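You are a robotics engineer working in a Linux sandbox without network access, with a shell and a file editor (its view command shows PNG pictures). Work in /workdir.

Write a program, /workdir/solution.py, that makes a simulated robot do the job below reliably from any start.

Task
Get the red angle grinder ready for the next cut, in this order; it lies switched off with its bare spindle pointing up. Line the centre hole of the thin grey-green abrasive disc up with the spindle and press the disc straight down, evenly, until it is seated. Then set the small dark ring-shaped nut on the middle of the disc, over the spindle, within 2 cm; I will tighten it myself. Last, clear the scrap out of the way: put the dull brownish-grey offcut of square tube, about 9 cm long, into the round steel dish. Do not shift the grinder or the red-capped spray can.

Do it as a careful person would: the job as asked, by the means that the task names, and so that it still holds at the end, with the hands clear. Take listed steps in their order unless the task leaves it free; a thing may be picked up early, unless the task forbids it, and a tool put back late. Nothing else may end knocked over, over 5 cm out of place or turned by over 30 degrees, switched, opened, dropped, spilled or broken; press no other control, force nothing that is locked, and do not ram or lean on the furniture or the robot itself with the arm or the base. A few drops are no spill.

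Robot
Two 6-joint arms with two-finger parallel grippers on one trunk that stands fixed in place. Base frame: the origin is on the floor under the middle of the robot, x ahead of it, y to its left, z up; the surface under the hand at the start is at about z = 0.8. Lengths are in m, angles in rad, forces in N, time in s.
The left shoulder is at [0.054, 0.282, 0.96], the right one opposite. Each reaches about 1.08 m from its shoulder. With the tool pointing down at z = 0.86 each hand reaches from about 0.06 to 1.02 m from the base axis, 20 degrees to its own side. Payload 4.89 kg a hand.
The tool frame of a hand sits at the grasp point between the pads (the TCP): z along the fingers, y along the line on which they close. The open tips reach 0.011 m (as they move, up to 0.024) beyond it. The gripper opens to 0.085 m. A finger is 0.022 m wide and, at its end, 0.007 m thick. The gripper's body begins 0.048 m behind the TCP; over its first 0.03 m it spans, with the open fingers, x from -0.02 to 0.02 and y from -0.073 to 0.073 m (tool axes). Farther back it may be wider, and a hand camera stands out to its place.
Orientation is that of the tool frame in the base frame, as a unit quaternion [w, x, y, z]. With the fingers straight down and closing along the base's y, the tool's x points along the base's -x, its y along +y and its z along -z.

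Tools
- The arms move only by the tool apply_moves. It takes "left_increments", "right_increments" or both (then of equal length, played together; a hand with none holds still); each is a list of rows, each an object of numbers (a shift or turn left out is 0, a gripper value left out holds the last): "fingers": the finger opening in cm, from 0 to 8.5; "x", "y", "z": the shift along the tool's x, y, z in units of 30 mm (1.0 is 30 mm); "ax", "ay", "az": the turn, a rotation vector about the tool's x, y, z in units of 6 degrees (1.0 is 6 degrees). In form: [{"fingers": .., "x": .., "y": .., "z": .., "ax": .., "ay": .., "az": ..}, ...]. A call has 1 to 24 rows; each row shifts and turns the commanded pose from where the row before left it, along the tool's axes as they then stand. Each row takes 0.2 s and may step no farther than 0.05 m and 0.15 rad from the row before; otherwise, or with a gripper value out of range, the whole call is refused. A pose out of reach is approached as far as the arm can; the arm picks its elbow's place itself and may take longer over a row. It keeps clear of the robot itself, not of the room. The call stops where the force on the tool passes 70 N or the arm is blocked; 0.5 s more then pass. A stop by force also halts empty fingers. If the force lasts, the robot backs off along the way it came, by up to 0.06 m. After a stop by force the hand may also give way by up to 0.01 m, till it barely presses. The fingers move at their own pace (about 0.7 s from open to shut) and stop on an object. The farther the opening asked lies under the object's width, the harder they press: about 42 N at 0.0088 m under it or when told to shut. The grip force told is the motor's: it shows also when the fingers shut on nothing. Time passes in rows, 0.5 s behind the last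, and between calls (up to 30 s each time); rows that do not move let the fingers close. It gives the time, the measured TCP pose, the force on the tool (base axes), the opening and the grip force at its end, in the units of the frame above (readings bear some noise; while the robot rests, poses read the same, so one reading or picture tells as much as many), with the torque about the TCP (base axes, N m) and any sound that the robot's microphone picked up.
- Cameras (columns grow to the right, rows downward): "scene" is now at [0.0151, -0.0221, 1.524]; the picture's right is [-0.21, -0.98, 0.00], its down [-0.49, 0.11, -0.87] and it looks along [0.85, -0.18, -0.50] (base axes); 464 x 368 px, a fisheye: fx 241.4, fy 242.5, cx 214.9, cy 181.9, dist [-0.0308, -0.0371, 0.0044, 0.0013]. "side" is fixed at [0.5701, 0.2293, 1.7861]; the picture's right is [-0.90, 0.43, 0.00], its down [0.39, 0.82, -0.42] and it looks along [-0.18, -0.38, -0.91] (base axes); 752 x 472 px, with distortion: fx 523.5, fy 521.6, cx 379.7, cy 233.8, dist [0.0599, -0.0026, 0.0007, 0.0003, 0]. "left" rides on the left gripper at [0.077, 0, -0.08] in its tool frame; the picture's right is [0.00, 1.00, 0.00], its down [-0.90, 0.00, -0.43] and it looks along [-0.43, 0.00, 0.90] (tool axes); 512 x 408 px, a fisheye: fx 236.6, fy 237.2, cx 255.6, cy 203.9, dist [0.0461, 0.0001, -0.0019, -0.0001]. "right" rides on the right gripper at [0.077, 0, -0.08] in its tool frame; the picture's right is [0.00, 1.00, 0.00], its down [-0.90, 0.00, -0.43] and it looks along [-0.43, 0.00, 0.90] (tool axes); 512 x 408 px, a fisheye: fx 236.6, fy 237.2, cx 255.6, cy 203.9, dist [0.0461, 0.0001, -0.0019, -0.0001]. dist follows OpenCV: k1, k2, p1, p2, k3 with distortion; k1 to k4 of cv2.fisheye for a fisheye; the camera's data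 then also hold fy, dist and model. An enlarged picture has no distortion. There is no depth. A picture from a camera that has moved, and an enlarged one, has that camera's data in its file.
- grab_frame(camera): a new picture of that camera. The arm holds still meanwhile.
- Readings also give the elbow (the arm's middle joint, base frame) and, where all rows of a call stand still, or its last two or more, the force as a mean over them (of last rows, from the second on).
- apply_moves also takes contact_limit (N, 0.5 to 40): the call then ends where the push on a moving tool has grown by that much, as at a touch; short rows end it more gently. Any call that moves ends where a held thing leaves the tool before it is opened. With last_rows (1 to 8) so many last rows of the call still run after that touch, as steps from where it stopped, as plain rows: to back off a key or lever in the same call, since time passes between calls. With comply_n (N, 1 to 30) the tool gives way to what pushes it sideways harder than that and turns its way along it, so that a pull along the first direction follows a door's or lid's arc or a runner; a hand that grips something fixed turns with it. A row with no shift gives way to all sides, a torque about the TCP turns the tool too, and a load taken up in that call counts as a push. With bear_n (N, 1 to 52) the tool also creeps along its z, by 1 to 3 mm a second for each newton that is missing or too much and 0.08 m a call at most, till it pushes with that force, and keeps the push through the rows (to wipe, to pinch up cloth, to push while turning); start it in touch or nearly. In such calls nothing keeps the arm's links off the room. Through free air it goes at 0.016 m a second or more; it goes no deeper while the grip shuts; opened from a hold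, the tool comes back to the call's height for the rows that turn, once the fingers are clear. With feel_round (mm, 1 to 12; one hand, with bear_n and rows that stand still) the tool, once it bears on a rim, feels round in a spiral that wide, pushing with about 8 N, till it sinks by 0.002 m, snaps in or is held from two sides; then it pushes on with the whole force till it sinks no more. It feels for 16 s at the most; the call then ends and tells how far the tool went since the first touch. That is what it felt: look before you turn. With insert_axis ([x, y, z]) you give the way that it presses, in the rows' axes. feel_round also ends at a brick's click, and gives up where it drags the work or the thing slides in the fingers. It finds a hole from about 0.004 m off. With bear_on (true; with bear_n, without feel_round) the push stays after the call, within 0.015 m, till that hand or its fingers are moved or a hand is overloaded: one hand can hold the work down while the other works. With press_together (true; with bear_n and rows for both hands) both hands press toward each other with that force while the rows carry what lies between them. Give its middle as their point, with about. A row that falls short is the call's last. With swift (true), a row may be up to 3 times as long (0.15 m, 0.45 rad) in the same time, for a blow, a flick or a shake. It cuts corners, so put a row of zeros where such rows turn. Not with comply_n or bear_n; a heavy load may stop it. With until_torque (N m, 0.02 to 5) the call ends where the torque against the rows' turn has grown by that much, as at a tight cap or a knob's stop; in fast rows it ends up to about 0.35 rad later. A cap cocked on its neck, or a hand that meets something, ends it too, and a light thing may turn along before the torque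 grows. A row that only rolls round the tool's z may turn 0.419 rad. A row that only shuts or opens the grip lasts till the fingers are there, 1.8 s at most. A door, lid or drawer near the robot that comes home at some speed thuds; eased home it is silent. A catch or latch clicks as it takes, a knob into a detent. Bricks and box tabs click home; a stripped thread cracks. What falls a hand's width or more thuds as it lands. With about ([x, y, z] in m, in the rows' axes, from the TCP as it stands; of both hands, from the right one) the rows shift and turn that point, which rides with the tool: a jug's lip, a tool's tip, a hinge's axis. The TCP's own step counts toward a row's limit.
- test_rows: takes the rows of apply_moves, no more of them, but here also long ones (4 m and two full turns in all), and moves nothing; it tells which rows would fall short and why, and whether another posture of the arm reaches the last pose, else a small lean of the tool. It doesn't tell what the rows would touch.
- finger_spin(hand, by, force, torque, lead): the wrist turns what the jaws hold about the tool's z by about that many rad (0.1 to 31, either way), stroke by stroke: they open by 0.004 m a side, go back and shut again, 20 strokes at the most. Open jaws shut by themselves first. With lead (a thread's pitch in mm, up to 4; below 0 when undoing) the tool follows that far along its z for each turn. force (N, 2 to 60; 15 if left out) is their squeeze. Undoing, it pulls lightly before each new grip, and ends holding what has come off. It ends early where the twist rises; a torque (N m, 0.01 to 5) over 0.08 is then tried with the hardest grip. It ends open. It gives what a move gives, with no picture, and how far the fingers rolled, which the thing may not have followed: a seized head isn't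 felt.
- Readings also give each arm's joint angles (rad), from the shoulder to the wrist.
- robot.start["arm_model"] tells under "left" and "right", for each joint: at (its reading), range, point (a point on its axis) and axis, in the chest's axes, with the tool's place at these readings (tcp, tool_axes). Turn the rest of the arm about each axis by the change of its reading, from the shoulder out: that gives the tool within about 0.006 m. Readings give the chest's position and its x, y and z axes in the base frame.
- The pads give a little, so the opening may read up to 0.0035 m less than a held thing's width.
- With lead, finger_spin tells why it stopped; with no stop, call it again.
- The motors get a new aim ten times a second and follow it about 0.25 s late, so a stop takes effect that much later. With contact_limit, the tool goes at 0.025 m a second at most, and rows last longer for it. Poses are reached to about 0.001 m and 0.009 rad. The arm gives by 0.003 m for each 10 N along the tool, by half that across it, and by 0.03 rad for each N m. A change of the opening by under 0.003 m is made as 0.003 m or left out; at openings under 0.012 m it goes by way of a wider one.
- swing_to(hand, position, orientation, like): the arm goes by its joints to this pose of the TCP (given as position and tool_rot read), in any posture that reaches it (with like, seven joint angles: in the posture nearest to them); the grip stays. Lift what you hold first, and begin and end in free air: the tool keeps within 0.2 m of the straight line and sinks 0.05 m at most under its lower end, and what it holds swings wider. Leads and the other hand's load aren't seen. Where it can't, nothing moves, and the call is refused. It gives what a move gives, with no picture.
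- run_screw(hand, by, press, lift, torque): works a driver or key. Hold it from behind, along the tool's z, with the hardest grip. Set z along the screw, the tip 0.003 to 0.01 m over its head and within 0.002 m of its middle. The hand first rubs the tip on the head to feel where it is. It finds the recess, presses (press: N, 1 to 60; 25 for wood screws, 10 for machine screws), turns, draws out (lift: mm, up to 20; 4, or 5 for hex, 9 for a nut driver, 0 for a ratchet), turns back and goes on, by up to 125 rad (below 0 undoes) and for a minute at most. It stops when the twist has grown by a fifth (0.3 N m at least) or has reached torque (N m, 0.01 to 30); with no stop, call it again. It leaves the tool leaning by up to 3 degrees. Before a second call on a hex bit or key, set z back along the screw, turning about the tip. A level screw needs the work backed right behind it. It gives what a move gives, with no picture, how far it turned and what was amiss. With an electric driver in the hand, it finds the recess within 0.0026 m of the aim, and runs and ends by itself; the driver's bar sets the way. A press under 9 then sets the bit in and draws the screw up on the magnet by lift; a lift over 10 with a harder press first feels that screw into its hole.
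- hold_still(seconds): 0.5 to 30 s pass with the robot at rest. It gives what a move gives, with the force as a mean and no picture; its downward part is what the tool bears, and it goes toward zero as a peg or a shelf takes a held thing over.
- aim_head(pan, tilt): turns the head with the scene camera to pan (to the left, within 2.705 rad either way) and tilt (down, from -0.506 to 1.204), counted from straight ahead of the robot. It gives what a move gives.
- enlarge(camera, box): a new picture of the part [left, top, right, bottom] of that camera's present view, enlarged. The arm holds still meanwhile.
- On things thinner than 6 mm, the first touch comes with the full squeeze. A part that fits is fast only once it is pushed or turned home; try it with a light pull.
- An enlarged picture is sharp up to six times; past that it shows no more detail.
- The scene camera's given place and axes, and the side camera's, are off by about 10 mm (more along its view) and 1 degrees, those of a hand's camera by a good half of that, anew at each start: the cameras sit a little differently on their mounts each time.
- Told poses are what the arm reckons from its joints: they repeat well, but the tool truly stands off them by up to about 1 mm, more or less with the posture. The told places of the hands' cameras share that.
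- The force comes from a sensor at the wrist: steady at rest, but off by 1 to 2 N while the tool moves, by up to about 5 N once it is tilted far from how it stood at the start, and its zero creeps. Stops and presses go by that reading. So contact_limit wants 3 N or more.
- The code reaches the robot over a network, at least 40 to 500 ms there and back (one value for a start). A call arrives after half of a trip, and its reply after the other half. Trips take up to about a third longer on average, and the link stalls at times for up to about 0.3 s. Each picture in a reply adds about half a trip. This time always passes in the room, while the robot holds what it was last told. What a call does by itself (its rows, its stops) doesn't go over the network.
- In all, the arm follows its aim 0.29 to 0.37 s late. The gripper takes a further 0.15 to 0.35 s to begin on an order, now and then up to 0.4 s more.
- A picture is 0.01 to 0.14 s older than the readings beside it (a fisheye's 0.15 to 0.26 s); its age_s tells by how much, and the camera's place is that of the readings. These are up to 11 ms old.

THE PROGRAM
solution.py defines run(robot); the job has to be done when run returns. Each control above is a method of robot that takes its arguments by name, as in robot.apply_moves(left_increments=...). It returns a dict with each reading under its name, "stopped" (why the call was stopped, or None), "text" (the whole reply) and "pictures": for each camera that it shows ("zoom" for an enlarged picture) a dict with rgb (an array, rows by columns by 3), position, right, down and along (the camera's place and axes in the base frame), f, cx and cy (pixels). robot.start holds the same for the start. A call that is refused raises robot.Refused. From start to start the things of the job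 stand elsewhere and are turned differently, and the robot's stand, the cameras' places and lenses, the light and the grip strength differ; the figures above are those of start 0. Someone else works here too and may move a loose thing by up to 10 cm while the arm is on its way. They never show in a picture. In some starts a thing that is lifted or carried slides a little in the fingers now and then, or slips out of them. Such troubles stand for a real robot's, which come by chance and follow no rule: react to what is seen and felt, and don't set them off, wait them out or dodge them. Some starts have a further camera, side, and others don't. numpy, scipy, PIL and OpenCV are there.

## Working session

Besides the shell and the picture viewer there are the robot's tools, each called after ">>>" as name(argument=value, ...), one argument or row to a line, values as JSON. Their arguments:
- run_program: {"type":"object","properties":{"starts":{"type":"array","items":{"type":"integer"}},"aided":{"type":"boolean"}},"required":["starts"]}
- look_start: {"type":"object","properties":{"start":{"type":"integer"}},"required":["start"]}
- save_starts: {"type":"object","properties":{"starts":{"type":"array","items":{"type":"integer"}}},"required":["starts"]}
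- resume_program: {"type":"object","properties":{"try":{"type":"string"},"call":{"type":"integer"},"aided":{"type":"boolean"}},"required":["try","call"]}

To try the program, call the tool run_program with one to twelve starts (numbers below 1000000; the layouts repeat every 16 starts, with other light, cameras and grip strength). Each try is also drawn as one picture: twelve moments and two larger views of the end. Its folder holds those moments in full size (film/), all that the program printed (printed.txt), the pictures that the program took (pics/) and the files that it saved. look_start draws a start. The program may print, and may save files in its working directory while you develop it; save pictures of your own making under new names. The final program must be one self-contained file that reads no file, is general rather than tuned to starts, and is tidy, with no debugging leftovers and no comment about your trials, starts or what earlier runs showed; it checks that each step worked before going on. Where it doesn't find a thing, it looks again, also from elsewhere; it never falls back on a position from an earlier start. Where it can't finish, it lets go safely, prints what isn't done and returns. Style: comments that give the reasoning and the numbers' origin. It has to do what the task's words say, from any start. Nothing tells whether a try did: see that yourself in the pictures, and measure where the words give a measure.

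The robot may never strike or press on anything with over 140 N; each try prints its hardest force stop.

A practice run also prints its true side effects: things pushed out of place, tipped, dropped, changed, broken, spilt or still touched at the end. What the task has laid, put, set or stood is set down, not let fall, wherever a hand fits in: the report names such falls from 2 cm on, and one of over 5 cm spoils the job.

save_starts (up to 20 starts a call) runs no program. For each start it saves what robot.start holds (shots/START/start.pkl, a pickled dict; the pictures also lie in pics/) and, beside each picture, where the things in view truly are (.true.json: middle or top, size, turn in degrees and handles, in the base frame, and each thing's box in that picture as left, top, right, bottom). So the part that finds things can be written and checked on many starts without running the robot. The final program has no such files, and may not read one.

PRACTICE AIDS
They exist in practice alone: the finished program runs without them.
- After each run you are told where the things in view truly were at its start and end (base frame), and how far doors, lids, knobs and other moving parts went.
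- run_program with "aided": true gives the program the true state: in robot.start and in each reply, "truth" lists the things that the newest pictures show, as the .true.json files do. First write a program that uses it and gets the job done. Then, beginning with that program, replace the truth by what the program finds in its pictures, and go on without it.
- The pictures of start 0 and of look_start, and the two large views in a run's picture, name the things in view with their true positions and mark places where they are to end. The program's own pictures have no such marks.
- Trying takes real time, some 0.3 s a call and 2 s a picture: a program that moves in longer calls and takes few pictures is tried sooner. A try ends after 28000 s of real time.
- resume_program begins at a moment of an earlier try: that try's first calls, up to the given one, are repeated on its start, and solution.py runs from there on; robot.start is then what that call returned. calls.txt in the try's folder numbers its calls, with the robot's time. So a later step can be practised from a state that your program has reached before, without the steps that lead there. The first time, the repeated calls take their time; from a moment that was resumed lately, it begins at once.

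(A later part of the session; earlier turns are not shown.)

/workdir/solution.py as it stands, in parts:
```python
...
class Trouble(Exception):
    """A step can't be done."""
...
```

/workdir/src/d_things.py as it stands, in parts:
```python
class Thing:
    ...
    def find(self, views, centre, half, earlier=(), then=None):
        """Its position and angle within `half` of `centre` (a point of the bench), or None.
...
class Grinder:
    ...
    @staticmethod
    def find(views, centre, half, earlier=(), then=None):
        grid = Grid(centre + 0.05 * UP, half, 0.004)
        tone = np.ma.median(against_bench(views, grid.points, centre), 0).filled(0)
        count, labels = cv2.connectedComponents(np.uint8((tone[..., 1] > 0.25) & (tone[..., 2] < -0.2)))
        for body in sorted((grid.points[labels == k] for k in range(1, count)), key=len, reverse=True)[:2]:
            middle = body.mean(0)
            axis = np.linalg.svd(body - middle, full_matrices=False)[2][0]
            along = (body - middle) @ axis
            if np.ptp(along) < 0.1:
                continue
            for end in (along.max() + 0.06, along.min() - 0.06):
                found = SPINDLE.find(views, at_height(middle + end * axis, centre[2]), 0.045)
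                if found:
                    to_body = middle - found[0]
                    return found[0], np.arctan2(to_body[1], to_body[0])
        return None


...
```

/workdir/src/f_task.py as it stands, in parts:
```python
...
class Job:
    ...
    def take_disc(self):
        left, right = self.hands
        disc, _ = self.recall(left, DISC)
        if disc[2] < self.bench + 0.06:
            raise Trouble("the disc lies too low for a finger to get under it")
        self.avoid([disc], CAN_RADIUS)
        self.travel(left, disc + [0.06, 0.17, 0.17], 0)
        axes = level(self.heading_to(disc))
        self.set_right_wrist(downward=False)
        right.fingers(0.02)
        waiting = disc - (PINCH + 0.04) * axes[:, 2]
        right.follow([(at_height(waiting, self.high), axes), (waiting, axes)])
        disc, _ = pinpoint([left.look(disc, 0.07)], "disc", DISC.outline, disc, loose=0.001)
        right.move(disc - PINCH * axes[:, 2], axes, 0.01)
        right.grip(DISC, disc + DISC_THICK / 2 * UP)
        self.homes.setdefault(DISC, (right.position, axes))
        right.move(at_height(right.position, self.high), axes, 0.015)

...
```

```bash
cd /workdir && python3 - <<'EOF'
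def sub(f, a, b):
    s = open(f).read()
    assert s.count(a) == 1, (f, a, s.count(a))
    open(f, 'w').write(s.replace(a, b))
sub('src/d_things.py', '''    def find(views, centre, half, earlier=(), then=None):
''', '''    def find(views, centre, half, *_):
''')
sub('src/f_task.py', '''        if disc[2] < self.bench + 0.06:
            raise Trouble("the disc lies too low for a finger to get under it")
''', '''        if disc[2] < self.bench + 0.075:
            raise Trouble("the disc lies too low for a level hand to take it")
''')
EOF
./build.sh final; tail -5 solution.py
```

```text
1095 solution.py
            except (Trouble, robot.Refused) as further:
                print(f"The hands could not be taken clear: {further}.")
            return
        del steps[0]
    print("The disc is seated, the nut lies loose on it, and the offcut is in the dish.")
```

>>> run_program(
  starts=[28,29,30,31,32,33,34,35,36,37,38,39],
)

```text
start 28: the program ran to its end; ended at 428 s after 197 calls; force stops 0; side effects: none; picture: runs/032_start28/film.png
truly, at the start (base frame, m): grinder spindle middle [0.443, 0.176, 0.874], turned to -0.0 degrees (shut 0.0, open 360.0); knurled flange nut middle [0.5, 0.04, 0.804], turned 90.0 degrees; spare abrasive disc middle [0.62, -0.1, 1.0], turned 90.0 degrees; dull tube offcut middle [0.35, -0.014, 0.81], turned 90.0 degrees; steel parts dish middle [0.33, -0.2, 0.821], turned 90.0 degrees; lid middle [0.62, -0.1, 0.973], turned 90.0 degrees; spray can middle [0.62, -0.1, 0.889], turned 90.0 degrees; marked wedge middle [0.615, 0.319, 0.838], turned 152.0 degrees; earth clamp middle [0.677, -0.385, 0.909], turned 96.0 degrees; earth clamp lever middle [0.683, -0.433, 0.926], turned to -0.3 degrees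 (shut -4.0, open 36.0); angle grinder middle [0.321, 0.181, 0.835], turned -3.0 degrees; tape measure middle [0.471, -0.218, 0.818], turned 113.0 degrees; grinder switch middle [0.344, 0.214, 0.831], slid to 0.0 (shut 0.0, open 0.013); welded chair frame middle [0.676, 0.276, 0.813], turned 138.0 degrees; wrist strap middle [0.444, -0.106, 0.803]
truly, at the end (base frame, m): grinder spindle middle [0.444, 0.174, 0.875], turned to -7.4 degrees (shut 0.0, open 360.0); knurled flange nut middle [0.444, 0.174, 0.882], turned -109.0 degrees; spare abrasive disc middle [0.444, 0.174, 0.877], turned 122.0 degrees; dull tube offcut middle [0.329, -0.199, 0.824], turned 89.0 degrees; steel parts dish middle [0.33, -0.2, 0.821], turned 90.0 degrees; lid middle [0.62, -0.1, 0.973], turned 90.0 degrees; earth clamp middle [0.675, -0.385, 0.903], turned 96.0 degrees; earth clamp lever middle [0.68, -0.433, 0.92], turned to -0.3 degrees (shut -4.0, open 36.0); marked wedge middle [0.615, 0.319, 0.838], turned 152.0 degrees; tape lock middle [0.479, -0.253, 0.818], slid to 0.0 (shut 0.0, open 0.012); spindle lock button middle [0.476, 0.174, 0.842], slid to -0.0 (shut 0.0, open 0.004); tape measure middle [0.471, -0.218, 0.818], turned 113.0 degrees; spray can middle [0.62, -0.1, 0.889], turned 90.0 degrees; grinder switch middle [0.346, 0.213, 0.832], slid to 0.0 (shut 0.0, open 0.013); angle grinder middle [0.323, 0.181, 0.834], turned -2.0 degrees; welded chair frame middle [0.676, 0.276, 0.813], turned 138.0 degrees
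truly, parts that move: grinder spindle turns from 0 (shut) to 360 (open) degrees: -0 at the start, -7.9 to 0.2 on the way, -7.4 at the end; earth clamp lever turns from -4 (shut) to 36 (open) degrees: -0.3 at the start, -0.3 to -0.3 on the way, -0.3 at the end; grinder switch slides from 0 (shut) to 13 (open) mm: 0 at the start, 0 to 0 on the way, 0 at the end; spindle lock button slides from 0 (shut) to 4 (open) mm: -0 at the start, -0 to -0 on the way, -0 at the end; tape hook slides from 0 (shut) to 1000 (open) mm: -0 at the start, -0 to -0 on the way, -0 at the end; tape lock slides from 0 (shut) to 12 (open) mm: 0 at the start, 0 to 0 on the way, 0 at the end; mains switch turns from 0 (shut) to 90 (open) degrees: 90 at the start, 90 to 90 on the way, 90 at the end; long tube tail turns from -30 (shut) to 90 (open) degrees: -0 at the start, -0 to -0 on the way, -0 at the end
The disc is seated, the nut lies loose on it, and the offcut is in the dish.

start 29: the program ran to its end; ended at 447 s after 196 calls; force stops 0; side effects: none; picture: runs/032_start29/film.png
truly, at the start (base frame, m): grinder spindle middle [0.492, 0.176, 0.875], turned to -0.0 degrees (shut 0.0, open 360.0); knurled flange nut middle [0.55, 0.04, 0.804], turned 90.0 degrees; spare abrasive disc middle [0.67, -0.1, 1.0], turned 90.0 degrees; dull tube offcut middle [0.4, -0.014, 0.81], turned 90.0 degrees; steel parts dish middle [0.38, -0.2, 0.821], turned 90.0 degrees; angle grinder middle [0.371, 0.181, 0.834], turned -3.0 degrees; grinder switch middle [0.394, 0.214, 0.83], slid to 0.0 (shut 0.0, open 0.013); marked wedge middle [0.665, 0.32, 0.838], turned 152.0 degrees; lid middle [0.67, -0.1, 0.973], turned 90.0 degrees; welded chair frame middle [0.726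, 0.276, 0.813], turned 138.0 degrees; tape measure middle [0.521, -0.218, 0.818], turned 113.0 degrees; spray can middle [0.67, -0.1, 0.889], turned 90.0 degrees
truly, at the end (base frame, m): grinder spindle middle [0.492, 0.174, 0.875], turned to -16.6 degrees (shut 0.0, open 360.0); knurled flange nut middle [0.492, 0.173, 0.882], turned -126.0 degrees; spare abrasive disc middle [0.492, 0.174, 0.877], turned 119.0 degrees; dull tube offcut middle [0.382, -0.201, 0.824], turned 90.0 degrees; steel parts dish middle [0.38, -0.2, 0.821], turned 90.0 degrees; lid middle [0.67, -0.1, 0.973], turned 90.0 degrees; tape lock middle [0.529, -0.252, 0.818], slid to 0.0 (shut 0.0, open 0.012); earth clamp middle [0.728, -0.385, 0.909], turned 96.0 degrees; marked wedge middle [0.665, 0.32, 0.838], turned 152.0 degrees; tape measure middle [0.521, -0.218, 0.818], turned 113.0 degrees; earth clamp lever middle [0.733, -0.432, 0.926], turned to -0.3 degrees (shut -4.0, open 36.0); grinder switch middle [0.394, 0.213, 0.832], slid to -0.0 (shut 0.0, open 0.013); angle grinder middle [0.371, 0.181, 0.834], turned -3.0 degrees; spray can middle [0.67, -0.1, 0.889], turned 90.0 degrees; combination square middle [0.416, -0.46, 0.809], turned 164.0 degrees; rule lock nut middle [0.424, -0.487, 0.812], turned to 0.0 degrees (shut 0.0, open 120.0)
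truly, parts that move: grinder spindle turns from 0 (shut) to 360 (open) degrees: -0 at the start, -16.7 to -0 on the way, -16.6 at the end; grinder switch slides from 0 (shut) to 13 (open) mm: 0 at the start, 0 to 0 on the way, -0 at the end; earth clamp lever turns from -4 (shut) to 36 (open) degrees: -0.3 at the start, -0.3 to -0.3 on the way, -0.3 at the end; spindle lock button slides from 0 (shut) to 4 (open) mm: -0 at the start, -0 to -0 on the way, -0 at the end; tape lock slides from 0 (shut) to 12 (open) mm: 0 at the start, 0 to 0 on the way, 0 at the end; tape hook slides from 0 (shut) to 1000 (open) mm: -0 at the start, -0 to -0 on the way, -0 at the end; mains switch turns from 0 (shut) to 90 (open) degrees: 90 at the start, 90 to 90 on the way, 90 at the end; long tube tail turns from -30 (shut) to 90 (open) degrees: -0 at the start, -0 to -0 on the way, -0 at the end
The disc is seated, the nut lies loose on it, and the offcut is in the dish.

start 30: the program ran to its end; ended at 409 s after 199 calls; force stops 0; side effects: none; picture: runs/032_start30/film.png
truly, at the start (base frame, m): grinder spindle middle [0.443, 0.176, 0.874], turned to -0.0 degrees (shut 0.0, open 360.0); knurled flange nut middle [0.5, 0.04, 0.804], turned 90.0 degrees; spare abrasive disc middle [0.62, -0.1, 1.0], turned 90.0 degrees; dull tube offcut middle [0.35, -0.014, 0.81], turned 90.0 degrees; steel parts dish middle [0.33, -0.2, 0.821], turned 90.0 degrees; earth clamp middle [0.677, -0.385, 0.909], turned 96.0 degrees; earth clamp lever middle [0.683, -0.432, 0.926], turned to -0.3 degrees (shut -4.0, open 36.0); lid middle [0.62, -0.1, 0.973], turned 90.0 degrees; spindle lock button middle [0.474, 0.173, 0.842], slid to -0.0 (shut 0.0, open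 0.004); marked wedge middle [0.615, 0.32, 0.838], turned 152.0 degrees; spray can middle [0.62, -0.1, 0.889], turned 90.0 degrees; tape hook middle [0.518, -0.244, 0.818], slid to -0.0 (shut 0.0, open 1.0); angle grinder middle [0.321, 0.181, 0.835], turned -3.0 degrees; grinder switch middle [0.344, 0.214, 0.831], slid to 0.0 (shut 0.0, open 0.013); tape lock middle [0.479, -0.252, 0.818], slid to 0.0 (shut 0.0, open 0.012); tape measure middle [0.471, -0.218, 0.818], turned 113.0 degrees
truly, at the end (base frame, m): grinder spindle middle [0.444, 0.173, 0.875], turned to -2.9 degrees (shut 0.0, open 360.0); knurled flange nut middle [0.444, 0.173, 0.882], turned -110.0 degrees; spare abrasive disc middle [0.444, 0.173, 0.877], turned 124.0 degrees; dull tube offcut middle [0.328, -0.197, 0.824], turned 90.0 degrees; steel parts dish middle [0.33, -0.2, 0.821], turned 90.0 degrees; lid middle [0.62, -0.1, 0.973], turned 90.0 degrees; earth clamp middle [0.675, -0.385, 0.903], turned 96.0 degrees; earth clamp lever middle [0.68, -0.433, 0.92], turned to -0.3 degrees (shut -4.0, open 36.0); marked wedge middle [0.615, 0.32, 0.838], turned 152.0 degrees; tape lock middle [0.479, -0.252, 0.818], slid to 0.0 (shut 0.0, open 0.012); spindle lock button middle [0.476, 0.172, 0.842], slid to -0.0 (shut 0.0, open 0.004); tape measure middle [0.471, -0.218, 0.818], turned 113.0 degrees; spray can middle [0.62, -0.1, 0.889], turned 90.0 degrees; grinder switch middle [0.346, 0.213, 0.832], slid to 0.0 (shut 0.0, open 0.013); angle grinder middle [0.323, 0.18, 0.834], turned -3.0 degrees; welded chair frame middle [0.676, 0.276, 0.813], turned 138.0 degrees
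truly, parts that move: grinder spindle turns from 0 (shut) to 360 (open) degrees: -0 at the start, -3.8 to -0 on the way, -2.9 at the end; earth clamp lever turns from -4 (shut) to 36 (open) degrees: -0.3 at the start, -0.3 to -0.3 on the way, -0.3 at the end; spindle lock button slides from 0 (shut) to 4 (open) mm: -0 at the start, -0 to -0 on the way, -0 at the end; tape hook slides from 0 (shut) to 1000 (open) mm: -0 at the start, -0 to -0 on the way, -0 at the end; grinder switch slides from 0 (shut) to 13 (open) mm: 0 at the start, 0 to 0 on the way, 0 at the end; tape lock slides from 0 (shut) to 12 (open) mm: 0 at the start, 0 to 0 on the way, 0 at the end; mains switch turns from 0 (shut) to 90 (open) degrees: 90 at the start, 90 to 90 on the way, 90 at the end; long tube tail turns from -30 (shut) to 90 (open) degrees: -0 at the start, -0 to -0 on the way, -0 at the end
The disc is seated, the nut lies loose on it, and the offcut is in the dish.

start 31: the program ran to its end; ended at 422 s after 198 calls; force stops 0; side effects: none; picture: runs/032_start31/film.png
truly, at the start (base frame, m): grinder spindle middle [0.443, 0.176, 0.874], turned to -0.0 degrees (shut 0.0, open 360.0); knurled flange nut middle [0.5, 0.04, 0.804], turned 90.0 degrees; spare abrasive disc middle [0.62, -0.1, 1.0], turned 90.0 degrees; dull tube offcut middle [0.35, -0.014, 0.81], turned 90.0 degrees; steel parts dish middle [0.33, -0.2, 0.821], turned 90.0 degrees; lid middle [0.62, -0.1, 0.973], turned 90.0 degrees; spray can middle [0.62, -0.1, 0.889], turned 90.0 degrees; spindle lock button middle [0.474, 0.173, 0.842], slid to -0.0 (shut 0.0, open 0.004); earth clamp middle [0.677, -0.385, 0.909], turned 96.0 degrees; tape measure middle [0.471, -0.218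, 0.818], turned 113.0 degrees; marked wedge middle [0.615, 0.319, 0.838], turned 152.0 degrees; earth clamp lever middle [0.682, -0.433, 0.926], turned to -0.3 degrees (shut -4.0, open 36.0); wrist strap middle [0.444, -0.106, 0.803]; angle grinder middle [0.321, 0.181, 0.835], turned -3.0 degrees; grinder switch middle [0.344, 0.214, 0.831], slid to 0.0 (shut 0.0, open 0.013); welded chair frame middle [0.676, 0.276, 0.813], turned 138.0 degrees
truly, at the end (base frame, m): grinder spindle middle [0.444, 0.172, 0.875], turned to -13.8 degrees (shut 0.0, open 360.0); knurled flange nut middle [0.444, 0.172, 0.882], turned -125.0 degrees; spare abrasive disc middle [0.444, 0.172, 0.877], turned 113.0 degrees; dull tube offcut middle [0.328, -0.202, 0.824], turned 91.0 degrees; steel parts dish middle [0.33, -0.2, 0.821], turned 90.0 degrees; lid middle [0.62, -0.1, 0.973], turned 90.0 degrees; earth clamp middle [0.675, -0.385, 0.903], turned 96.0 degrees; earth clamp lever middle [0.68, -0.433, 0.92], turned to -0.3 degrees (shut -4.0, open 36.0); marked wedge middle [0.615, 0.319, 0.838], turned 152.0 degrees; tape lock middle [0.479, -0.253, 0.818], slid to 0.0 (shut 0.0, open 0.012); spindle lock button middle [0.476, 0.171, 0.842], slid to -0.0 (shut 0.0, open 0.004); tape measure middle [0.471, -0.218, 0.818], turned 113.0 degrees; spray can middle [0.62, -0.1, 0.889], turned 90.0 degrees; grinder switch middle [0.346, 0.212, 0.832], slid to 0.0 (shut 0.0, open 0.013); angle grinder middle [0.323, 0.18, 0.834], turned -3.0 degrees; welded chair frame middle [0.676, 0.276, 0.813], turned 138.0 degrees
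truly, parts that move: grinder spindle turns from 0 (shut) to 360 (open) degrees: -0 at the start, -14.6 to -0 on the way, -13.8 at the end; spindle lock button slides from 0 (shut) to 4 (open) mm: -0 at the start, -0 to -0 on the way, -0 at the end; earth clamp lever turns from -4 (shut) to 36 (open) degrees: -0.3 at the start, -0.3 to -0.3 on the way, -0.3 at the end; grinder switch slides from 0 (shut) to 13 (open) mm: 0 at the start, 0 to 0 on the way, 0 at the end; tape hook slides from 0 (shut) to 1000 (open) mm: -0 at the start, -0 to -0 on the way, -0 at the end; tape lock slides from 0 (shut) to 12 (open) mm: 0 at the start, 0 to 0 on the way, 0 at the end; rule lock nut turns from 0 (shut) to 120 (open) degrees: 0 at the start, 0 to 0 on the way, 0 at the end; mains switch turns from 0 (shut) to 90 (open) degrees: 90 at the start, 90 to 90 on the way, 90 at the end
The disc is seated, the nut lies loose on it, and the offcut is in the dish.

start 32: the program ran to its end; ended at 435 s after 205 calls; force stops 0; side effects: none; picture: runs/032_start32/film.png
truly, at the start (base frame, m): grinder spindle middle [0.492, 0.175, 0.875], turned to -0.0 degrees (shut 0.0, open 360.0); knurled flange nut middle [0.55, 0.04, 0.804], turned 90.0 degrees; spare abrasive disc middle [0.67, -0.1, 1.0], turned 90.0 degrees; dull tube offcut middle [0.4, -0.014, 0.81], turned 90.0 degrees; steel parts dish middle [0.371, -0.288, 0.821], turned -87.0 degrees; lid middle [0.67, -0.1, 0.973], turned 90.0 degrees; tape measure middle [0.521, -0.218, 0.818], turned 113.0 degrees; spray can middle [0.67, -0.1, 0.889], turned 90.0 degrees; angle grinder middle [0.371, 0.181, 0.834], turned -3.0 degrees; grinder switch middle [0.394, 0.213, 0.83], slid to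 0.0 (shut 0.0, open 0.013); earth clamp middle [0.727, -0.385, 0.909], turned 96.0 degrees; marked wedge middle [0.665, 0.319, 0.838], turned 152.0 degrees; earth clamp lever middle [0.733, -0.433, 0.926], turned to -0.3 degrees (shut -4.0, open 36.0); wrist strap middle [0.494, -0.106, 0.803]; welded chair frame middle [0.726, 0.276, 0.813], turned 138.0 degrees; combination square middle [0.416, -0.46, 0.809], turned 164.0 degrees
truly, at the end (base frame, m): grinder spindle middle [0.492, 0.173, 0.875], turned to -5.0 degrees (shut 0.0, open 360.0); knurled flange nut middle [0.492, 0.173, 0.882], turned 171.0 degrees; spare abrasive disc middle [0.492, 0.173, 0.877], turned 120.0 degrees; dull tube offcut middle [0.369, -0.284, 0.824], turned 89.0 degrees; steel parts dish middle [0.371, -0.288, 0.821], turned -87.0 degrees; lid middle [0.67, -0.1, 0.973], turned 90.0 degrees; tape lock middle [0.529, -0.253, 0.818], slid to 0.0 (shut 0.0, open 0.012); earth clamp middle [0.727, -0.385, 0.909], turned 96.0 degrees; tape measure middle [0.521, -0.218, 0.818], turned 113.0 degrees; marked wedge middle [0.665, 0.319, 0.838], turned 152.0 degrees; earth clamp lever middle [0.733, -0.433, 0.926], turned to -0.3 degrees (shut -4.0, open 36.0); grinder switch middle [0.394, 0.213, 0.832], slid to -0.0 (shut 0.0, open 0.013); angle grinder middle [0.371, 0.18, 0.834], turned -3.0 degrees; spray can middle [0.67, -0.1, 0.889], turned 90.0 degrees; combination square middle [0.416, -0.46, 0.809], turned 164.0 degrees; rule lock nut middle [0.424, -0.487, 0.812], turned to 0.0 degrees (shut 0.0, open 120.0)
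truly, parts that move: grinder spindle turns from 0 (shut) to 360 (open) degrees: -0 at the start, -5.8 to 0.1 on the way, -5 at the end; grinder switch slides from 0 (shut) to 13 (open) mm: 0 at the start, 0 to 0 on the way, -0 at the end; earth clamp lever turns from -4 (shut) to 36 (open) degrees: -0.3 at the start, -0.3 to -0.3 on the way, -0.3 at the end; spindle lock button slides from 0 (shut) to 4 (open) mm: -0 at the start, -0 to -0 on the way, -0 at the end; tape lock slides from 0 (shut) to 12 (open) mm: 0 at the start, 0 to 0 on the way, 0 at the end; tape hook slides from 0 (shut) to 1000 (open) mm: -0 at the start, -0 to -0 on the way, -0 at the end; mains switch turns from 0 (shut) to 90 (open) degrees: 90 at the start, 90 to 90 on the way, 90 at the end; long tube tail turns from -30 (shut) to 90 (open) degrees: -0 at the start, -0 to -0 on the way, -0 at the end
Setback: the nut is not where it was.
The disc is seated, the nut lies loose on it, and the offcut is in the dish.

start 33: the program ran to its end; ended at 409 s after 207 calls; force stops 0; side effects: none; picture: runs/032_start33/film.png
truly, at the start (base frame, m): grinder spindle middle [0.492, 0.125, 0.875], turned to -0.0 degrees (shut 0.0, open 360.0); knurled flange nut middle [0.55, -0.01, 0.804], turned 90.0 degrees; spare abrasive disc middle [0.67, -0.15, 1.0], turned 90.0 degrees; dull tube offcut middle [0.4, -0.064, 0.81], turned 90.0 degrees; steel parts dish middle [0.38, -0.25, 0.821], turned 90.0 degrees; lid middle [0.67, -0.15, 0.973], turned 90.0 degrees; angle grinder middle [0.371, 0.131, 0.834], turned -3.0 degrees; grinder switch middle [0.394, 0.163, 0.83], slid to 0.0 (shut 0.0, open 0.013); tape measure middle [0.521, -0.268, 0.818], turned 113.0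 degrees; spray can middle [0.67, -0.15, 0.889], turned 90.0 degrees; marked wedge middle [0.665, 0.269, 0.838], turned 152.0 degrees; earth clamp middle [0.727, -0.435, 0.909], turned 96.0 degrees; earth clamp lever middle [0.733, -0.483, 0.926], turned to -0.3 degrees (shut -4.0, open 36.0); wrist strap middle [0.494, -0.156, 0.803]
truly, at the end (base frame, m): grinder spindle middle [0.492, 0.122, 0.875], turned to -36.9 degrees (shut 0.0, open 360.0); knurled flange nut middle [0.492, 0.122, 0.882], turned -149.0 degrees; spare abrasive disc middle [0.492, 0.122, 0.877], turned 98.0 degrees; dull tube offcut middle [0.381, -0.251, 0.824], turned 90.0 degrees; steel parts dish middle [0.38, -0.25, 0.821], turned 90.0 degrees; lid middle [0.67, -0.15, 0.973], turned 90.0 degrees; tape measure middle [0.521, -0.268, 0.818], turned 113.0 degrees; marked wedge middle [0.665, 0.269, 0.838], turned 152.0 degrees; spray can middle [0.67, -0.15, 0.889], turned 90.0 degrees; earth clamp middle [0.727, -0.435, 0.909], turned 96.0 degrees; grinder switch middle [0.395, 0.163, 0.832], slid to -0.0 (shut 0.0, open 0.013); earth clamp lever middle [0.733, -0.483, 0.926], turned to -0.3 degrees (shut -4.0, open 36.0); wrist strap middle [0.494, -0.156, 0.803]; angle grinder middle [0.371, 0.131, 0.834], turned -4.0 degrees; combination square middle [0.416, -0.51, 0.809], turned 164.0 degrees; rule lock nut middle [0.424, -0.537, 0.812], turned to 0.0 degrees (shut 0.0, open 120.0)
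truly, parts that move: grinder spindle turns from 0 (shut) to 360 (open) degrees: -0 at the start, -37.1 to 0.2 on the way, -36.9 at the end; grinder switch slides from 0 (shut) to 13 (open) mm: 0 at the start, 0 to 0 on the way, -0 at the end; earth clamp lever turns from -4 (shut) to 36 (open) degrees: -0.3 at the start, -0.3 to -0.3 on the way, -0.3 at the end; spindle lock button slides from 0 (shut) to 4 (open) mm: -0 at the start, -0 to -0 on the way, -0 at the end; tape lock slides from 0 (shut) to 12 (open) mm: 0 at the start, 0 to 0 on the way, 0 at the end; tape hook slides from 0 (shut) to 1000 (open) mm: -0 at the start, -0 to -0 on the way, -0 at the end; mains switch turns from 0 (shut) to 90 (open) degrees: 90 at the start, 90 to 90 on the way, 90 at the end; long tube tail turns from -30 (shut) to 90 (open) degrees: -0 at the start, -0 to -0 on the way, -0 at the end
The disc is seated, the nut lies loose on it, and the offcut is in the dish.

start 34: the program ran to its end; ended at 403 s after 187 calls; force stops 0; side effects: none; picture: runs/032_start34/film.png
truly, at the start (base frame, m): grinder spindle middle [0.542, 0.175, 0.875], turned to -0.0 degrees (shut 0.0, open 360.0); knurled flange nut middle [0.6, 0.04, 0.804], turned 90.0 degrees; spare abrasive disc middle [0.72, -0.1, 1.0], turned 90.0 degrees; dull tube offcut middle [0.45, -0.014, 0.81], turned 90.0 degrees; steel parts dish middle [0.43, -0.2, 0.821], turned 90.0 degrees; angle grinder middle [0.421, 0.181, 0.834], turned -3.0 degrees; grinder switch middle [0.444, 0.213, 0.83], slid to 0.0 (shut 0.0, open 0.013); lid middle [0.72, -0.1, 0.973], turned 90.0 degrees; marked wedge middle [0.715, 0.319, 0.838], turned 152.0 degrees; tape measure middle [0.571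, -0.218, 0.818], turned 113.0 degrees
truly, at the end (base frame, m): grinder spindle middle [0.543, 0.172, 0.875], turned to -20.1 degrees (shut 0.0, open 360.0); knurled flange nut middle [0.543, 0.172, 0.882], turned -130.0 degrees; spare abrasive disc middle [0.543, 0.172, 0.877], turned 112.0 degrees; dull tube offcut middle [0.429, -0.202, 0.824], turned 91.0 degrees; steel parts dish middle [0.43, -0.2, 0.821], turned 90.0 degrees; grinder switch middle [0.445, 0.214, 0.832], slid to -0.0 (shut 0.0, open 0.013); tape measure middle [0.571, -0.218, 0.818], turned 113.0 degrees; lid middle [0.72, -0.1, 0.973], turned 90.0 degrees; angle grinder middle [0.421, 0.182, 0.834], turned -4.0 degrees; marked wedge middle [0.715, 0.319, 0.838], turned 152.0 degrees; earth clamp middle [0.777, -0.385, 0.909], turned 96.0 degrees; earth clamp lever middle [0.783, -0.433, 0.926], turned to -0.3 degrees (shut -4.0, open 36.0); combination square middle [0.466, -0.46, 0.809], turned 164.0 degrees; rule lock nut middle [0.474, -0.487, 0.812], turned to 0.0 degrees (shut 0.0, open 120.0); spray can middle [0.72, -0.1, 0.889], turned 90.0 degrees; wrist strap middle [0.544, -0.106, 0.803]
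truly, parts that move: grinder spindle turns from 0 (shut) to 360 (open) degrees: -0 at the start, -20.8 to 0.3 on the way, -20.1 at the end; grinder switch slides from 0 (shut) to 13 (open) mm: 0 at the start, 0 to 0 on the way, -0 at the end; earth clamp lever turns from -4 (shut) to 36 (open) degrees: -0.3 at the start, -0.3 to -0.3 on the way, -0.3 at the end; tape hook slides from 0 (shut) to 1000 (open) mm: -0 at the start, -0 to -0 on the way, -0 at the end; tape lock slides from 0 (shut) to 12 (open) mm: 0 at the start, 0 to 0 on the way, 0 at the end; spindle lock button slides from 0 (shut) to 4 (open) mm: -0 at the start, -0 to -0 on the way, -0 at the end; mains switch turns from 0 (shut) to 90 (open) degrees: 90 at the start, 90 to 90 on the way, 90 at the end; long tube tail turns from -30 (shut) to 90 (open) degrees: -0 at the start, -0 to -0 on the way, -0 at the end
The disc is seated, the nut lies loose on it, and the offcut is in the dish.

start 35: the program ran to its end; ended at 429 s after 190 calls; force stops 0; side effects: none; picture: runs/032_start35/film.png
truly, at the start (base frame, m): grinder spindle middle [0.492, 0.175, 0.875], turned to -0.0 degrees (shut 0.0, open 360.0); knurled flange nut middle [0.55, 0.04, 0.804], turned 90.0 degrees; spare abrasive disc middle [0.67, -0.1, 1.0], turned 90.0 degrees; dull tube offcut middle [0.4, -0.014, 0.81], turned 90.0 degrees; steel parts dish middle [0.38, -0.2, 0.821], turned 90.0 degrees; lid middle [0.67, -0.1, 0.973], turned 90.0 degrees; spray can middle [0.67, -0.1, 0.889], turned 90.0 degrees; tape measure middle [0.521, -0.218, 0.818], turned 113.0 degrees; spindle lock button middle [0.524, 0.173, 0.842], slid to -0.0 (shut 0.0, open 0.004); wrist strap middle [0.494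, -0.106, 0.803]; earth clamp middle [0.727, -0.385, 0.909], turned 96.0 degrees; angle grinder middle [0.371, 0.181, 0.834], turned -3.0 degrees; grinder switch middle [0.394, 0.213, 0.83], slid to 0.0 (shut 0.0, open 0.013); earth clamp lever middle [0.733, -0.433, 0.926], turned to -0.3 degrees (shut -4.0, open 36.0); marked wedge middle [0.665, 0.319, 0.838], turned 152.0 degrees; welded chair frame middle [0.726, 0.276, 0.813], turned 138.0 degrees
truly, at the end (base frame, m): grinder spindle middle [0.492, 0.175, 0.875], turned to -19.3 degrees (shut 0.0, open 360.0); knurled flange nut middle [0.492, 0.175, 0.882], turned -127.0 degrees; spare abrasive disc middle [0.492, 0.175, 0.877], turned 117.0 degrees; dull tube offcut middle [0.382, -0.2, 0.824], turned 89.0 degrees; steel parts dish middle [0.38, -0.2, 0.821], turned 90.0 degrees; lid middle [0.67, -0.1, 0.973], turned 90.0 degrees; tape lock middle [0.529, -0.253, 0.818], slid to 0.0 (shut 0.0, open 0.012); earth clamp middle [0.727, -0.385, 0.909], turned 96.0 degrees; marked wedge middle [0.665, 0.319, 0.838], turned 152.0 degrees; tape measure middle [0.521, -0.218, 0.818], turned 113.0 degrees; earth clamp lever middle [0.733, -0.433, 0.926], turned to -0.3 degrees (shut -4.0, open 36.0); grinder switch middle [0.393, 0.213, 0.832], slid to -0.0 (shut 0.0, open 0.013); angle grinder middle [0.371, 0.18, 0.834], turned -2.0 degrees; spray can middle [0.67, -0.1, 0.889], turned 90.0 degrees; combination square middle [0.416, -0.46, 0.809], turned 164.0 degrees; rule lock nut middle [0.424, -0.487, 0.812], turned to 0.0 degrees (shut 0.0, open 120.0)
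truly, parts that move: grinder spindle turns from 0 (shut) to 360 (open) degrees: -0 at the start, -19.5 to 0.1 on the way, -19.3 at the end; spindle lock button slides from 0 (shut) to 4 (open) mm: -0 at the start, -0 to -0 on the way, -0 at the end; grinder switch slides from 0 (shut) to 13 (open) mm: 0 at the start, 0 to 0 on the way, -0 at the end; earth clamp lever turns from -4 (shut) to 36 (open) degrees: -0.3 at the start, -0.3 to -0.3 on the way, -0.3 at the end; tape hook slides from 0 (shut) to 1000 (open) mm: -0 at the start, -0 to -0 on the way, -0 at the end; tape lock slides from 0 (shut) to 12 (open) mm: 0 at the start, 0 to 0 on the way, 0 at the end; mains switch turns from 0 (shut) to 90 (open) degrees: 90 at the start, 90 to 90 on the way, 90 at the end; long tube tail turns from -30 (shut) to 90 (open) degrees: -0 at the start, -0 to -0 on the way, -0 at the end
The disc is seated, the nut lies loose on it, and the offcut is in the dish.

start 36: the program ran to its end; ended at 409 s after 197 calls; force stops 0; side effects: none; picture: runs/032_start36/film.png
truly, at the start (base frame, m): grinder spindle middle [0.443, 0.176, 0.874], turned to -0.0 degrees (shut 0.0, open 360.0); knurled flange nut middle [0.5, 0.04, 0.804], turned 90.0 degrees; spare abrasive disc middle [0.62, -0.1, 1.0], turned 90.0 degrees; dull tube offcut middle [0.35, -0.014, 0.81], turned 90.0 degrees; steel parts dish middle [0.33, -0.2, 0.821], turned 90.0 degrees; lid middle [0.62, -0.1, 0.973], turned 90.0 degrees; spray can middle [0.62, -0.1, 0.889], turned 90.0 degrees; earth clamp middle [0.677, -0.385, 0.909], turned 96.0 degrees; earth clamp lever middle [0.682, -0.433, 0.926], turned to -0.3 degrees (shut -4.0, open 36.0); tape measure middle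 [0.471, -0.218, 0.818], turned 113.0 degrees; spindle lock button middle [0.474, 0.173, 0.842], slid to -0.0 (shut 0.0, open 0.004); marked wedge middle [0.615, 0.319, 0.838], turned 152.0 degrees; wrist strap middle [0.444, -0.106, 0.803]; grinder switch middle [0.344, 0.214, 0.831], slid to 0.0 (shut 0.0, open 0.013); angle grinder middle [0.321, 0.181, 0.835], turned -3.0 degrees; welded chair frame middle [0.676, 0.276, 0.813], turned 138.0 degrees
truly, at the end (base frame, m): grinder spindle middle [0.444, 0.173, 0.875], turned to -23.8 degrees (shut 0.0, open 360.0); knurled flange nut middle [0.444, 0.173, 0.882], turned -133.0 degrees; spare abrasive disc middle [0.444, 0.173, 0.877], turned 104.0 degrees; dull tube offcut middle [0.329, -0.202, 0.824], turned 90.0 degrees; steel parts dish middle [0.33, -0.2, 0.821], turned 90.0 degrees; lid middle [0.62, -0.1, 0.973], turned 90.0 degrees; earth clamp middle [0.675, -0.385, 0.903], turned 96.0 degrees; earth clamp lever middle [0.68, -0.433, 0.92], turned to -0.3 degrees (shut -4.0, open 36.0); marked wedge middle [0.615, 0.319, 0.838], turned 152.0 degrees; tape lock middle [0.479, -0.253, 0.818], slid to 0.0 (shut 0.0, open 0.012); spindle lock button middle [0.476, 0.172, 0.842], slid to -0.0 (shut 0.0, open 0.004); tape measure middle [0.471, -0.218, 0.818], turned 113.0 degrees; spray can middle [0.62, -0.1, 0.889], turned 90.0 degrees; grinder switch middle [0.346, 0.213, 0.832], slid to 0.0 (shut 0.0, open 0.013); angle grinder middle [0.323, 0.18, 0.834], turned -3.0 degrees; welded chair frame middle [0.676, 0.276, 0.813], turned 138.0 degrees
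truly, parts that move: grinder spindle turns from 0 (shut) to 360 (open) degrees: -0 at the start, -23.8 to -0 on the way, -23.8 at the end; earth clamp lever turns from -4 (shut) to 36 (open) degrees: -0.3 at the start, -0.3 to -0.3 on the way, -0.3 at the end; spindle lock button slides from 0 (shut) to 4 (open) mm: -0 at the start, -0 to -0 on the way, -0 at the end; grinder switch slides from 0 (shut) to 13 (open) mm: 0 at the start, 0 to 0 on the way, 0 at the end; tape lock slides from 0 (shut) to 12 (open) mm: 0 at the start, 0 to 0 on the way, 0 at the end; tape hook slides from 0 (shut) to 1000 (open) mm: -0 at the start, -0 to -0 on the way, -0 at the end; mains switch turns from 0 (shut) to 90 (open) degrees: 90 at the start, 90 to 90 on the way, 90 at the end; long tube tail turns from -30 (shut) to 90 (open) degrees: -0 at the start, -0 to -0 on the way, -0 at the end
The disc is seated, the nut lies loose on it, and the offcut is in the dish.

start 37: the program ran to its end; ended at 395 s after 201 calls; force stops 0; side effects: none; picture: runs/032_start37/film.png
truly, at the start (base frame, m): grinder spindle middle [0.542, 0.176, 0.875], turned to -0.0 degrees (shut 0.0, open 360.0); knurled flange nut middle [0.6, 0.04, 0.804], turned 90.0 degrees; spare abrasive disc middle [0.72, -0.1, 1.0], turned 90.0 degrees; dull tube offcut middle [0.45, -0.014, 0.81], turned 90.0 degrees; steel parts dish middle [0.43, -0.2, 0.821], turned 90.0 degrees; spindle lock button middle [0.574, 0.173, 0.842], slid to -0.0 (shut 0.0, open 0.004); angle grinder middle [0.421, 0.181, 0.834], turned -3.0 degrees; grinder switch middle [0.444, 0.214, 0.83], slid to 0.0 (shut 0.0, open 0.013); lid middle [0.72, -0.1, 0.973], turned 90.0 degrees; marked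 wedge middle [0.715, 0.32, 0.838], turned 152.0 degrees; tape measure middle [0.571, -0.218, 0.818], turned 113.0 degrees
truly, at the end (base frame, m): grinder spindle middle [0.542, 0.175, 0.875], turned to -97.4 degrees (shut 0.0, open 360.0); knurled flange nut middle [0.542, 0.175, 0.882], turned 150.0 degrees; spare abrasive disc middle [0.542, 0.175, 0.877], turned 36.0 degrees; dull tube offcut middle [0.428, -0.202, 0.824], turned 91.0 degrees; steel parts dish middle [0.43, -0.2, 0.821], turned 90.0 degrees; spindle lock button middle [0.574, 0.174, 0.842], slid to -0.0 (shut 0.0, open 0.004); grinder switch middle [0.444, 0.213, 0.832], slid to -0.0 (shut 0.0, open 0.013); tape lock middle [0.579, -0.252, 0.818], slid to 0.0 (shut 0.0, open 0.012); tape measure middle [0.571, -0.218, 0.818], turned 113.0 degrees; lid middle [0.72, -0.1, 0.973], turned 90.0 degrees; angle grinder middle [0.421, 0.18, 0.834], turned -2.0 degrees; tape hook middle [0.618, -0.244, 0.818], slid to -0.0 (shut 0.0, open 1.0); marked wedge middle [0.715, 0.32, 0.838], turned 152.0 degrees; earth clamp middle [0.778, -0.385, 0.909], turned 96.0 degrees; earth clamp lever middle [0.783, -0.432, 0.926], turned to -0.3 degrees (shut -4.0, open 36.0); combination square middle [0.466, -0.46, 0.809], turned 164.0 degrees
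truly, parts that move: grinder spindle turns from 0 (shut) to 360 (open) degrees: -0 at the start, -97.4 to 0.3 on the way, -97.4 at the end; spindle lock button slides from 0 (shut) to 4 (open) mm: -0 at the start, -0 to -0 on the way, -0 at the end; grinder switch slides from 0 (shut) to 13 (open) mm: 0 at the start, 0 to 0 on the way, -0 at the end; earth clamp lever turns from -4 (shut) to 36 (open) degrees: -0.3 at the start, -0.3 to -0.3 on the way, -0.3 at the end; tape hook slides from 0 (shut) to 1000 (open) mm: -0 at the start, -0 to -0 on the way, -0 at the end; tape lock slides from 0 (shut) to 12 (open) mm: 0 at the start, 0 to 0 on the way, 0 at the end; mains switch turns from 0 (shut) to 90 (open) degrees: 90 at the start, 90 to 90 on the way, 90 at the end; long tube tail turns from -30 (shut) to 90 (open) degrees: -0 at the start, -0 to -0 on the way, -0 at the end
The disc is seated, the nut lies loose on it, and the offcut is in the dish.

start 38: the program ran to its end; ended at 502 s after 196 calls; force stops 0; side effects: none; picture: runs/032_start38/film.png
truly, at the start (base frame, m): grinder spindle middle [0.492, 0.175, 0.875], turned to -0.0 degrees (shut 0.0, open 360.0); knurled flange nut middle [0.55, 0.04, 0.804], turned 90.0 degrees; spare abrasive disc middle [0.67, -0.1, 1.0], turned 90.0 degrees; dull tube offcut middle [0.4, -0.014, 0.81], turned 90.0 degrees; steel parts dish middle [0.38, -0.2, 0.821], turned 90.0 degrees; lid middle [0.67, -0.1, 0.973], turned 90.0 degrees; spray can middle [0.67, -0.1, 0.889], turned 90.0 degrees; tape measure middle [0.521, -0.218, 0.818], turned 113.0 degrees; wrist strap middle [0.494, -0.106, 0.803]; earth clamp middle [0.727, -0.385, 0.909], turned 96.0 degrees; spindle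 lock button middle [0.524, 0.173, 0.842], slid to -0.0 (shut 0.0, open 0.004); angle grinder middle [0.371, 0.181, 0.834], turned -3.0 degrees; grinder switch middle [0.394, 0.213, 0.83], slid to 0.0 (shut 0.0, open 0.013); earth clamp lever middle [0.733, -0.433, 0.926], turned to -0.3 degrees (shut -4.0, open 36.0)
truly, at the end (base frame, m): grinder spindle middle [0.493, 0.172, 0.875], turned to -59.5 degrees (shut 0.0, open 360.0); knurled flange nut middle [0.493, 0.172, 0.882], turned -170.0 degrees; spare abrasive disc middle [0.493, 0.172, 0.877], turned 71.0 degrees; dull tube offcut middle [0.381, -0.201, 0.824], turned 90.0 degrees; steel parts dish middle [0.38, -0.2, 0.821], turned 90.0 degrees; lid middle [0.67, -0.1, 0.973], turned 90.0 degrees; tape lock middle [0.529, -0.253, 0.818], slid to 0.0 (shut 0.0, open 0.012); spindle lock button middle [0.524, 0.171, 0.842], slid to -0.0 (shut 0.0, open 0.004); earth clamp middle [0.727, -0.385, 0.909], turned 96.0 degrees; tape measure middle [0.521, -0.218, 0.818], turned 113.0 degrees; marked wedge middle [0.665, 0.319, 0.838], turned 152.0 degrees; earth clamp lever middle [0.733, -0.433, 0.926], turned to -0.3 degrees (shut -4.0, open 36.0); grinder switch middle [0.395, 0.213, 0.832], slid to -0.0 (shut 0.0, open 0.013); angle grinder middle [0.371, 0.181, 0.834], turned -3.0 degrees; spray can middle [0.67, -0.1, 0.889], turned 90.0 degrees; combination square middle [0.416, -0.46, 0.809], turned 164.0 degrees
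truly, parts that move: grinder spindle turns from 0 (shut) to 360 (open) degrees: -0 at the start, -59.8 to -0 on the way, -59.5 at the end; spindle lock button slides from 0 (shut) to 4 (open) mm: -0 at the start, -0 to -0 on the way, -0 at the end; grinder switch slides from 0 (shut) to 13 (open) mm: 0 at the start, 0 to 0 on the way, -0 at the end; earth clamp lever turns from -4 (shut) to 36 (open) degrees: -0.3 at the start, -0.3 to -0.3 on the way, -0.3 at the end; tape lock slides from 0 (shut) to 12 (open) mm: 0 at the start, 0 to 0 on the way, 0 at the end; tape hook slides from 0 (shut) to 1000 (open) mm: -0 at the start, -0 to -0 on the way, -0 at the end; mains switch turns from 0 (shut) to 90 (open) degrees: 90 at the start, 90 to 90 on the way, 90 at the end; long tube tail turns from -30 (shut) to 90 (open) degrees: -0 at the start, -0 to -0 on the way, -0 at the end
The disc is seated, the nut lies loose on it, and the offcut is in the dish.

start 39: the program ran to its end; ended at 441 s after 194 calls; force stops 0; side effects: none; picture: runs/032_start39/film.png
truly, at the start (base frame, m): grinder spindle middle [0.443, 0.176, 0.874], turned to -0.0 degrees (shut 0.0, open 360.0); knurled flange nut middle [0.5, 0.04, 0.804], turned 90.0 degrees; spare abrasive disc middle [0.62, -0.1, 1.0], turned 90.0 degrees; dull tube offcut middle [0.35, -0.014, 0.81], turned 90.0 degrees; steel parts dish middle [0.33, -0.2, 0.821], turned 90.0 degrees; earth clamp middle [0.677, -0.385, 0.909], turned 96.0 degrees; earth clamp lever middle [0.683, -0.432, 0.926], turned to -0.3 degrees (shut -4.0, open 36.0); lid middle [0.62, -0.1, 0.973], turned 90.0 degrees; spindle lock button middle [0.474, 0.173, 0.842], slid to -0.0 (shut 0.0, open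 0.004); spray can middle [0.62, -0.1, 0.889], turned 90.0 degrees; marked wedge middle [0.615, 0.32, 0.838], turned 152.0 degrees; tape lock middle [0.479, -0.252, 0.818], slid to 0.0 (shut 0.0, open 0.012); angle grinder middle [0.321, 0.181, 0.835], turned -3.0 degrees; grinder switch middle [0.344, 0.214, 0.831], slid to 0.0 (shut 0.0, open 0.013); tape measure middle [0.471, -0.218, 0.818], turned 113.0 degrees; rusty angle iron middle [0.702, -0.475, 0.825], turned -174.0 degrees
truly, at the end (base frame, m): grinder spindle middle [0.444, 0.173, 0.875], turned to -22.9 degrees (shut 0.0, open 360.0); knurled flange nut middle [0.444, 0.173, 0.882], turned -134.0 degrees; spare abrasive disc middle [0.444, 0.173, 0.877], turned 104.0 degrees; dull tube offcut middle [0.329, -0.2, 0.824], turned 89.0 degrees; steel parts dish middle [0.33, -0.2, 0.821], turned 90.0 degrees; lid middle [0.62, -0.1, 0.973], turned 90.0 degrees; earth clamp middle [0.675, -0.385, 0.903], turned 96.0 degrees; earth clamp lever middle [0.68, -0.433, 0.92], turned to -0.3 degrees (shut -4.0, open 36.0); marked wedge middle [0.615, 0.32, 0.838], turned 152.0 degrees; tape lock middle [0.479, -0.252, 0.818], slid to 0.0 (shut 0.0, open 0.012); spindle lock button middle [0.476, 0.172, 0.842], slid to -0.0 (shut 0.0, open 0.004); tape measure middle [0.471, -0.218, 0.818], turned 113.0 degrees; spray can middle [0.62, -0.1, 0.889], turned 90.0 degrees; grinder switch middle [0.346, 0.213, 0.832], slid to 0.0 (shut 0.0, open 0.013); angle grinder middle [0.323, 0.18, 0.834], turned -3.0 degrees; welded chair frame middle [0.676, 0.276, 0.813], turned 138.0 degrees
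truly, parts that move: grinder spindle turns from 0 (shut) to 360 (open) degrees: -0 at the start, -23.5 to 0.2 on the way, -22.9 at the end; earth clamp lever turns from -4 (shut) to 36 (open) degrees: -0.3 at the start, -0.3 to -0.3 on the way, -0.3 at the end; spindle lock button slides from 0 (shut) to 4 (open) mm: -0 at the start, -0 to -0 on the way, -0 at the end; tape lock slides from 0 (shut) to 12 (open) mm: 0 at the start, 0 to 0 on the way, 0 at the end; grinder switch slides from 0 (shut) to 13 (open) mm: 0 at the start, 0 to 0 on the way, 0 at the end; tape hook slides from 0 (shut) to 1000 (open) mm: -0 at the start, -0 to -0 on the way, -0 at the end; mains switch turns from 0 (shut) to 90 (open) degrees: 90 at the start, 90 to 90 on the way, 90 at the end; long tube tail turns from -30 (shut) to 90 (open) degrees: -0 at the start, -0 to -0 on the way, -0 at the end
The disc is seated, the nut lies loose on it, and the offcut is in the dish.
```

```bash
cd /workdir && cat dev/ts.py; python3 dev/ts.py 031_start23 'earth clamp' | head -30; ls runs/032_start32 runs/032_start32/film
```

```text
import pickle,glob,sys
last=None
for f in sorted(glob.glob('/workdir/runs/'+sys.argv[1]+'/v*.pkl')):
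    d=pickle.load(open(f,'rb')); t=d['truth']
    cur=[(t[n]['centre'],t[n].get('yaw'),t[n].get('tilt')) if n in t else None for n in sys.argv[2:]]
    if cur!=last: print(f[-7:-4],d['who'],*cur)
    last=cur
000 survey:626 ([0.677, -0.385, 0.909], 96.0, 1)
006 survey:626 ([0.676, -0.385, 0.909], 96.0, 1)
012 survey:626 ([0.676, -0.385, 0.909], 96.0, 2)
014 take_disc:807 ([0.675, -0.385, 0.908], 96.0, 2)
015 close_views:674 ([0.675, -0.385, 0.908], 96.0, 3)
016 close_views:674 ([0.674, -0.385, 0.908], 96.0, 3)
023 fit_disc:872 ([0.675, -0.385, 0.907], 96.0, 3)
024 seek:656 ([0.674, -0.385, 0.906], 96.0, 3)
038 close_views:674 ([0.675, -0.385, 0.903], 96.0, 2)
runs/032_start32:
calls.txt
film
film.png
pics
printed.txt
solution.py

runs/032_start32/film:
00_0s.png
01_21s.png
02_70s.png
03_88s.png
04_110s.png
05_141s.png
06_168s.png
07_216s.png
08_253s.png
09_299s.png
10_377s.png
11_435s.png
```

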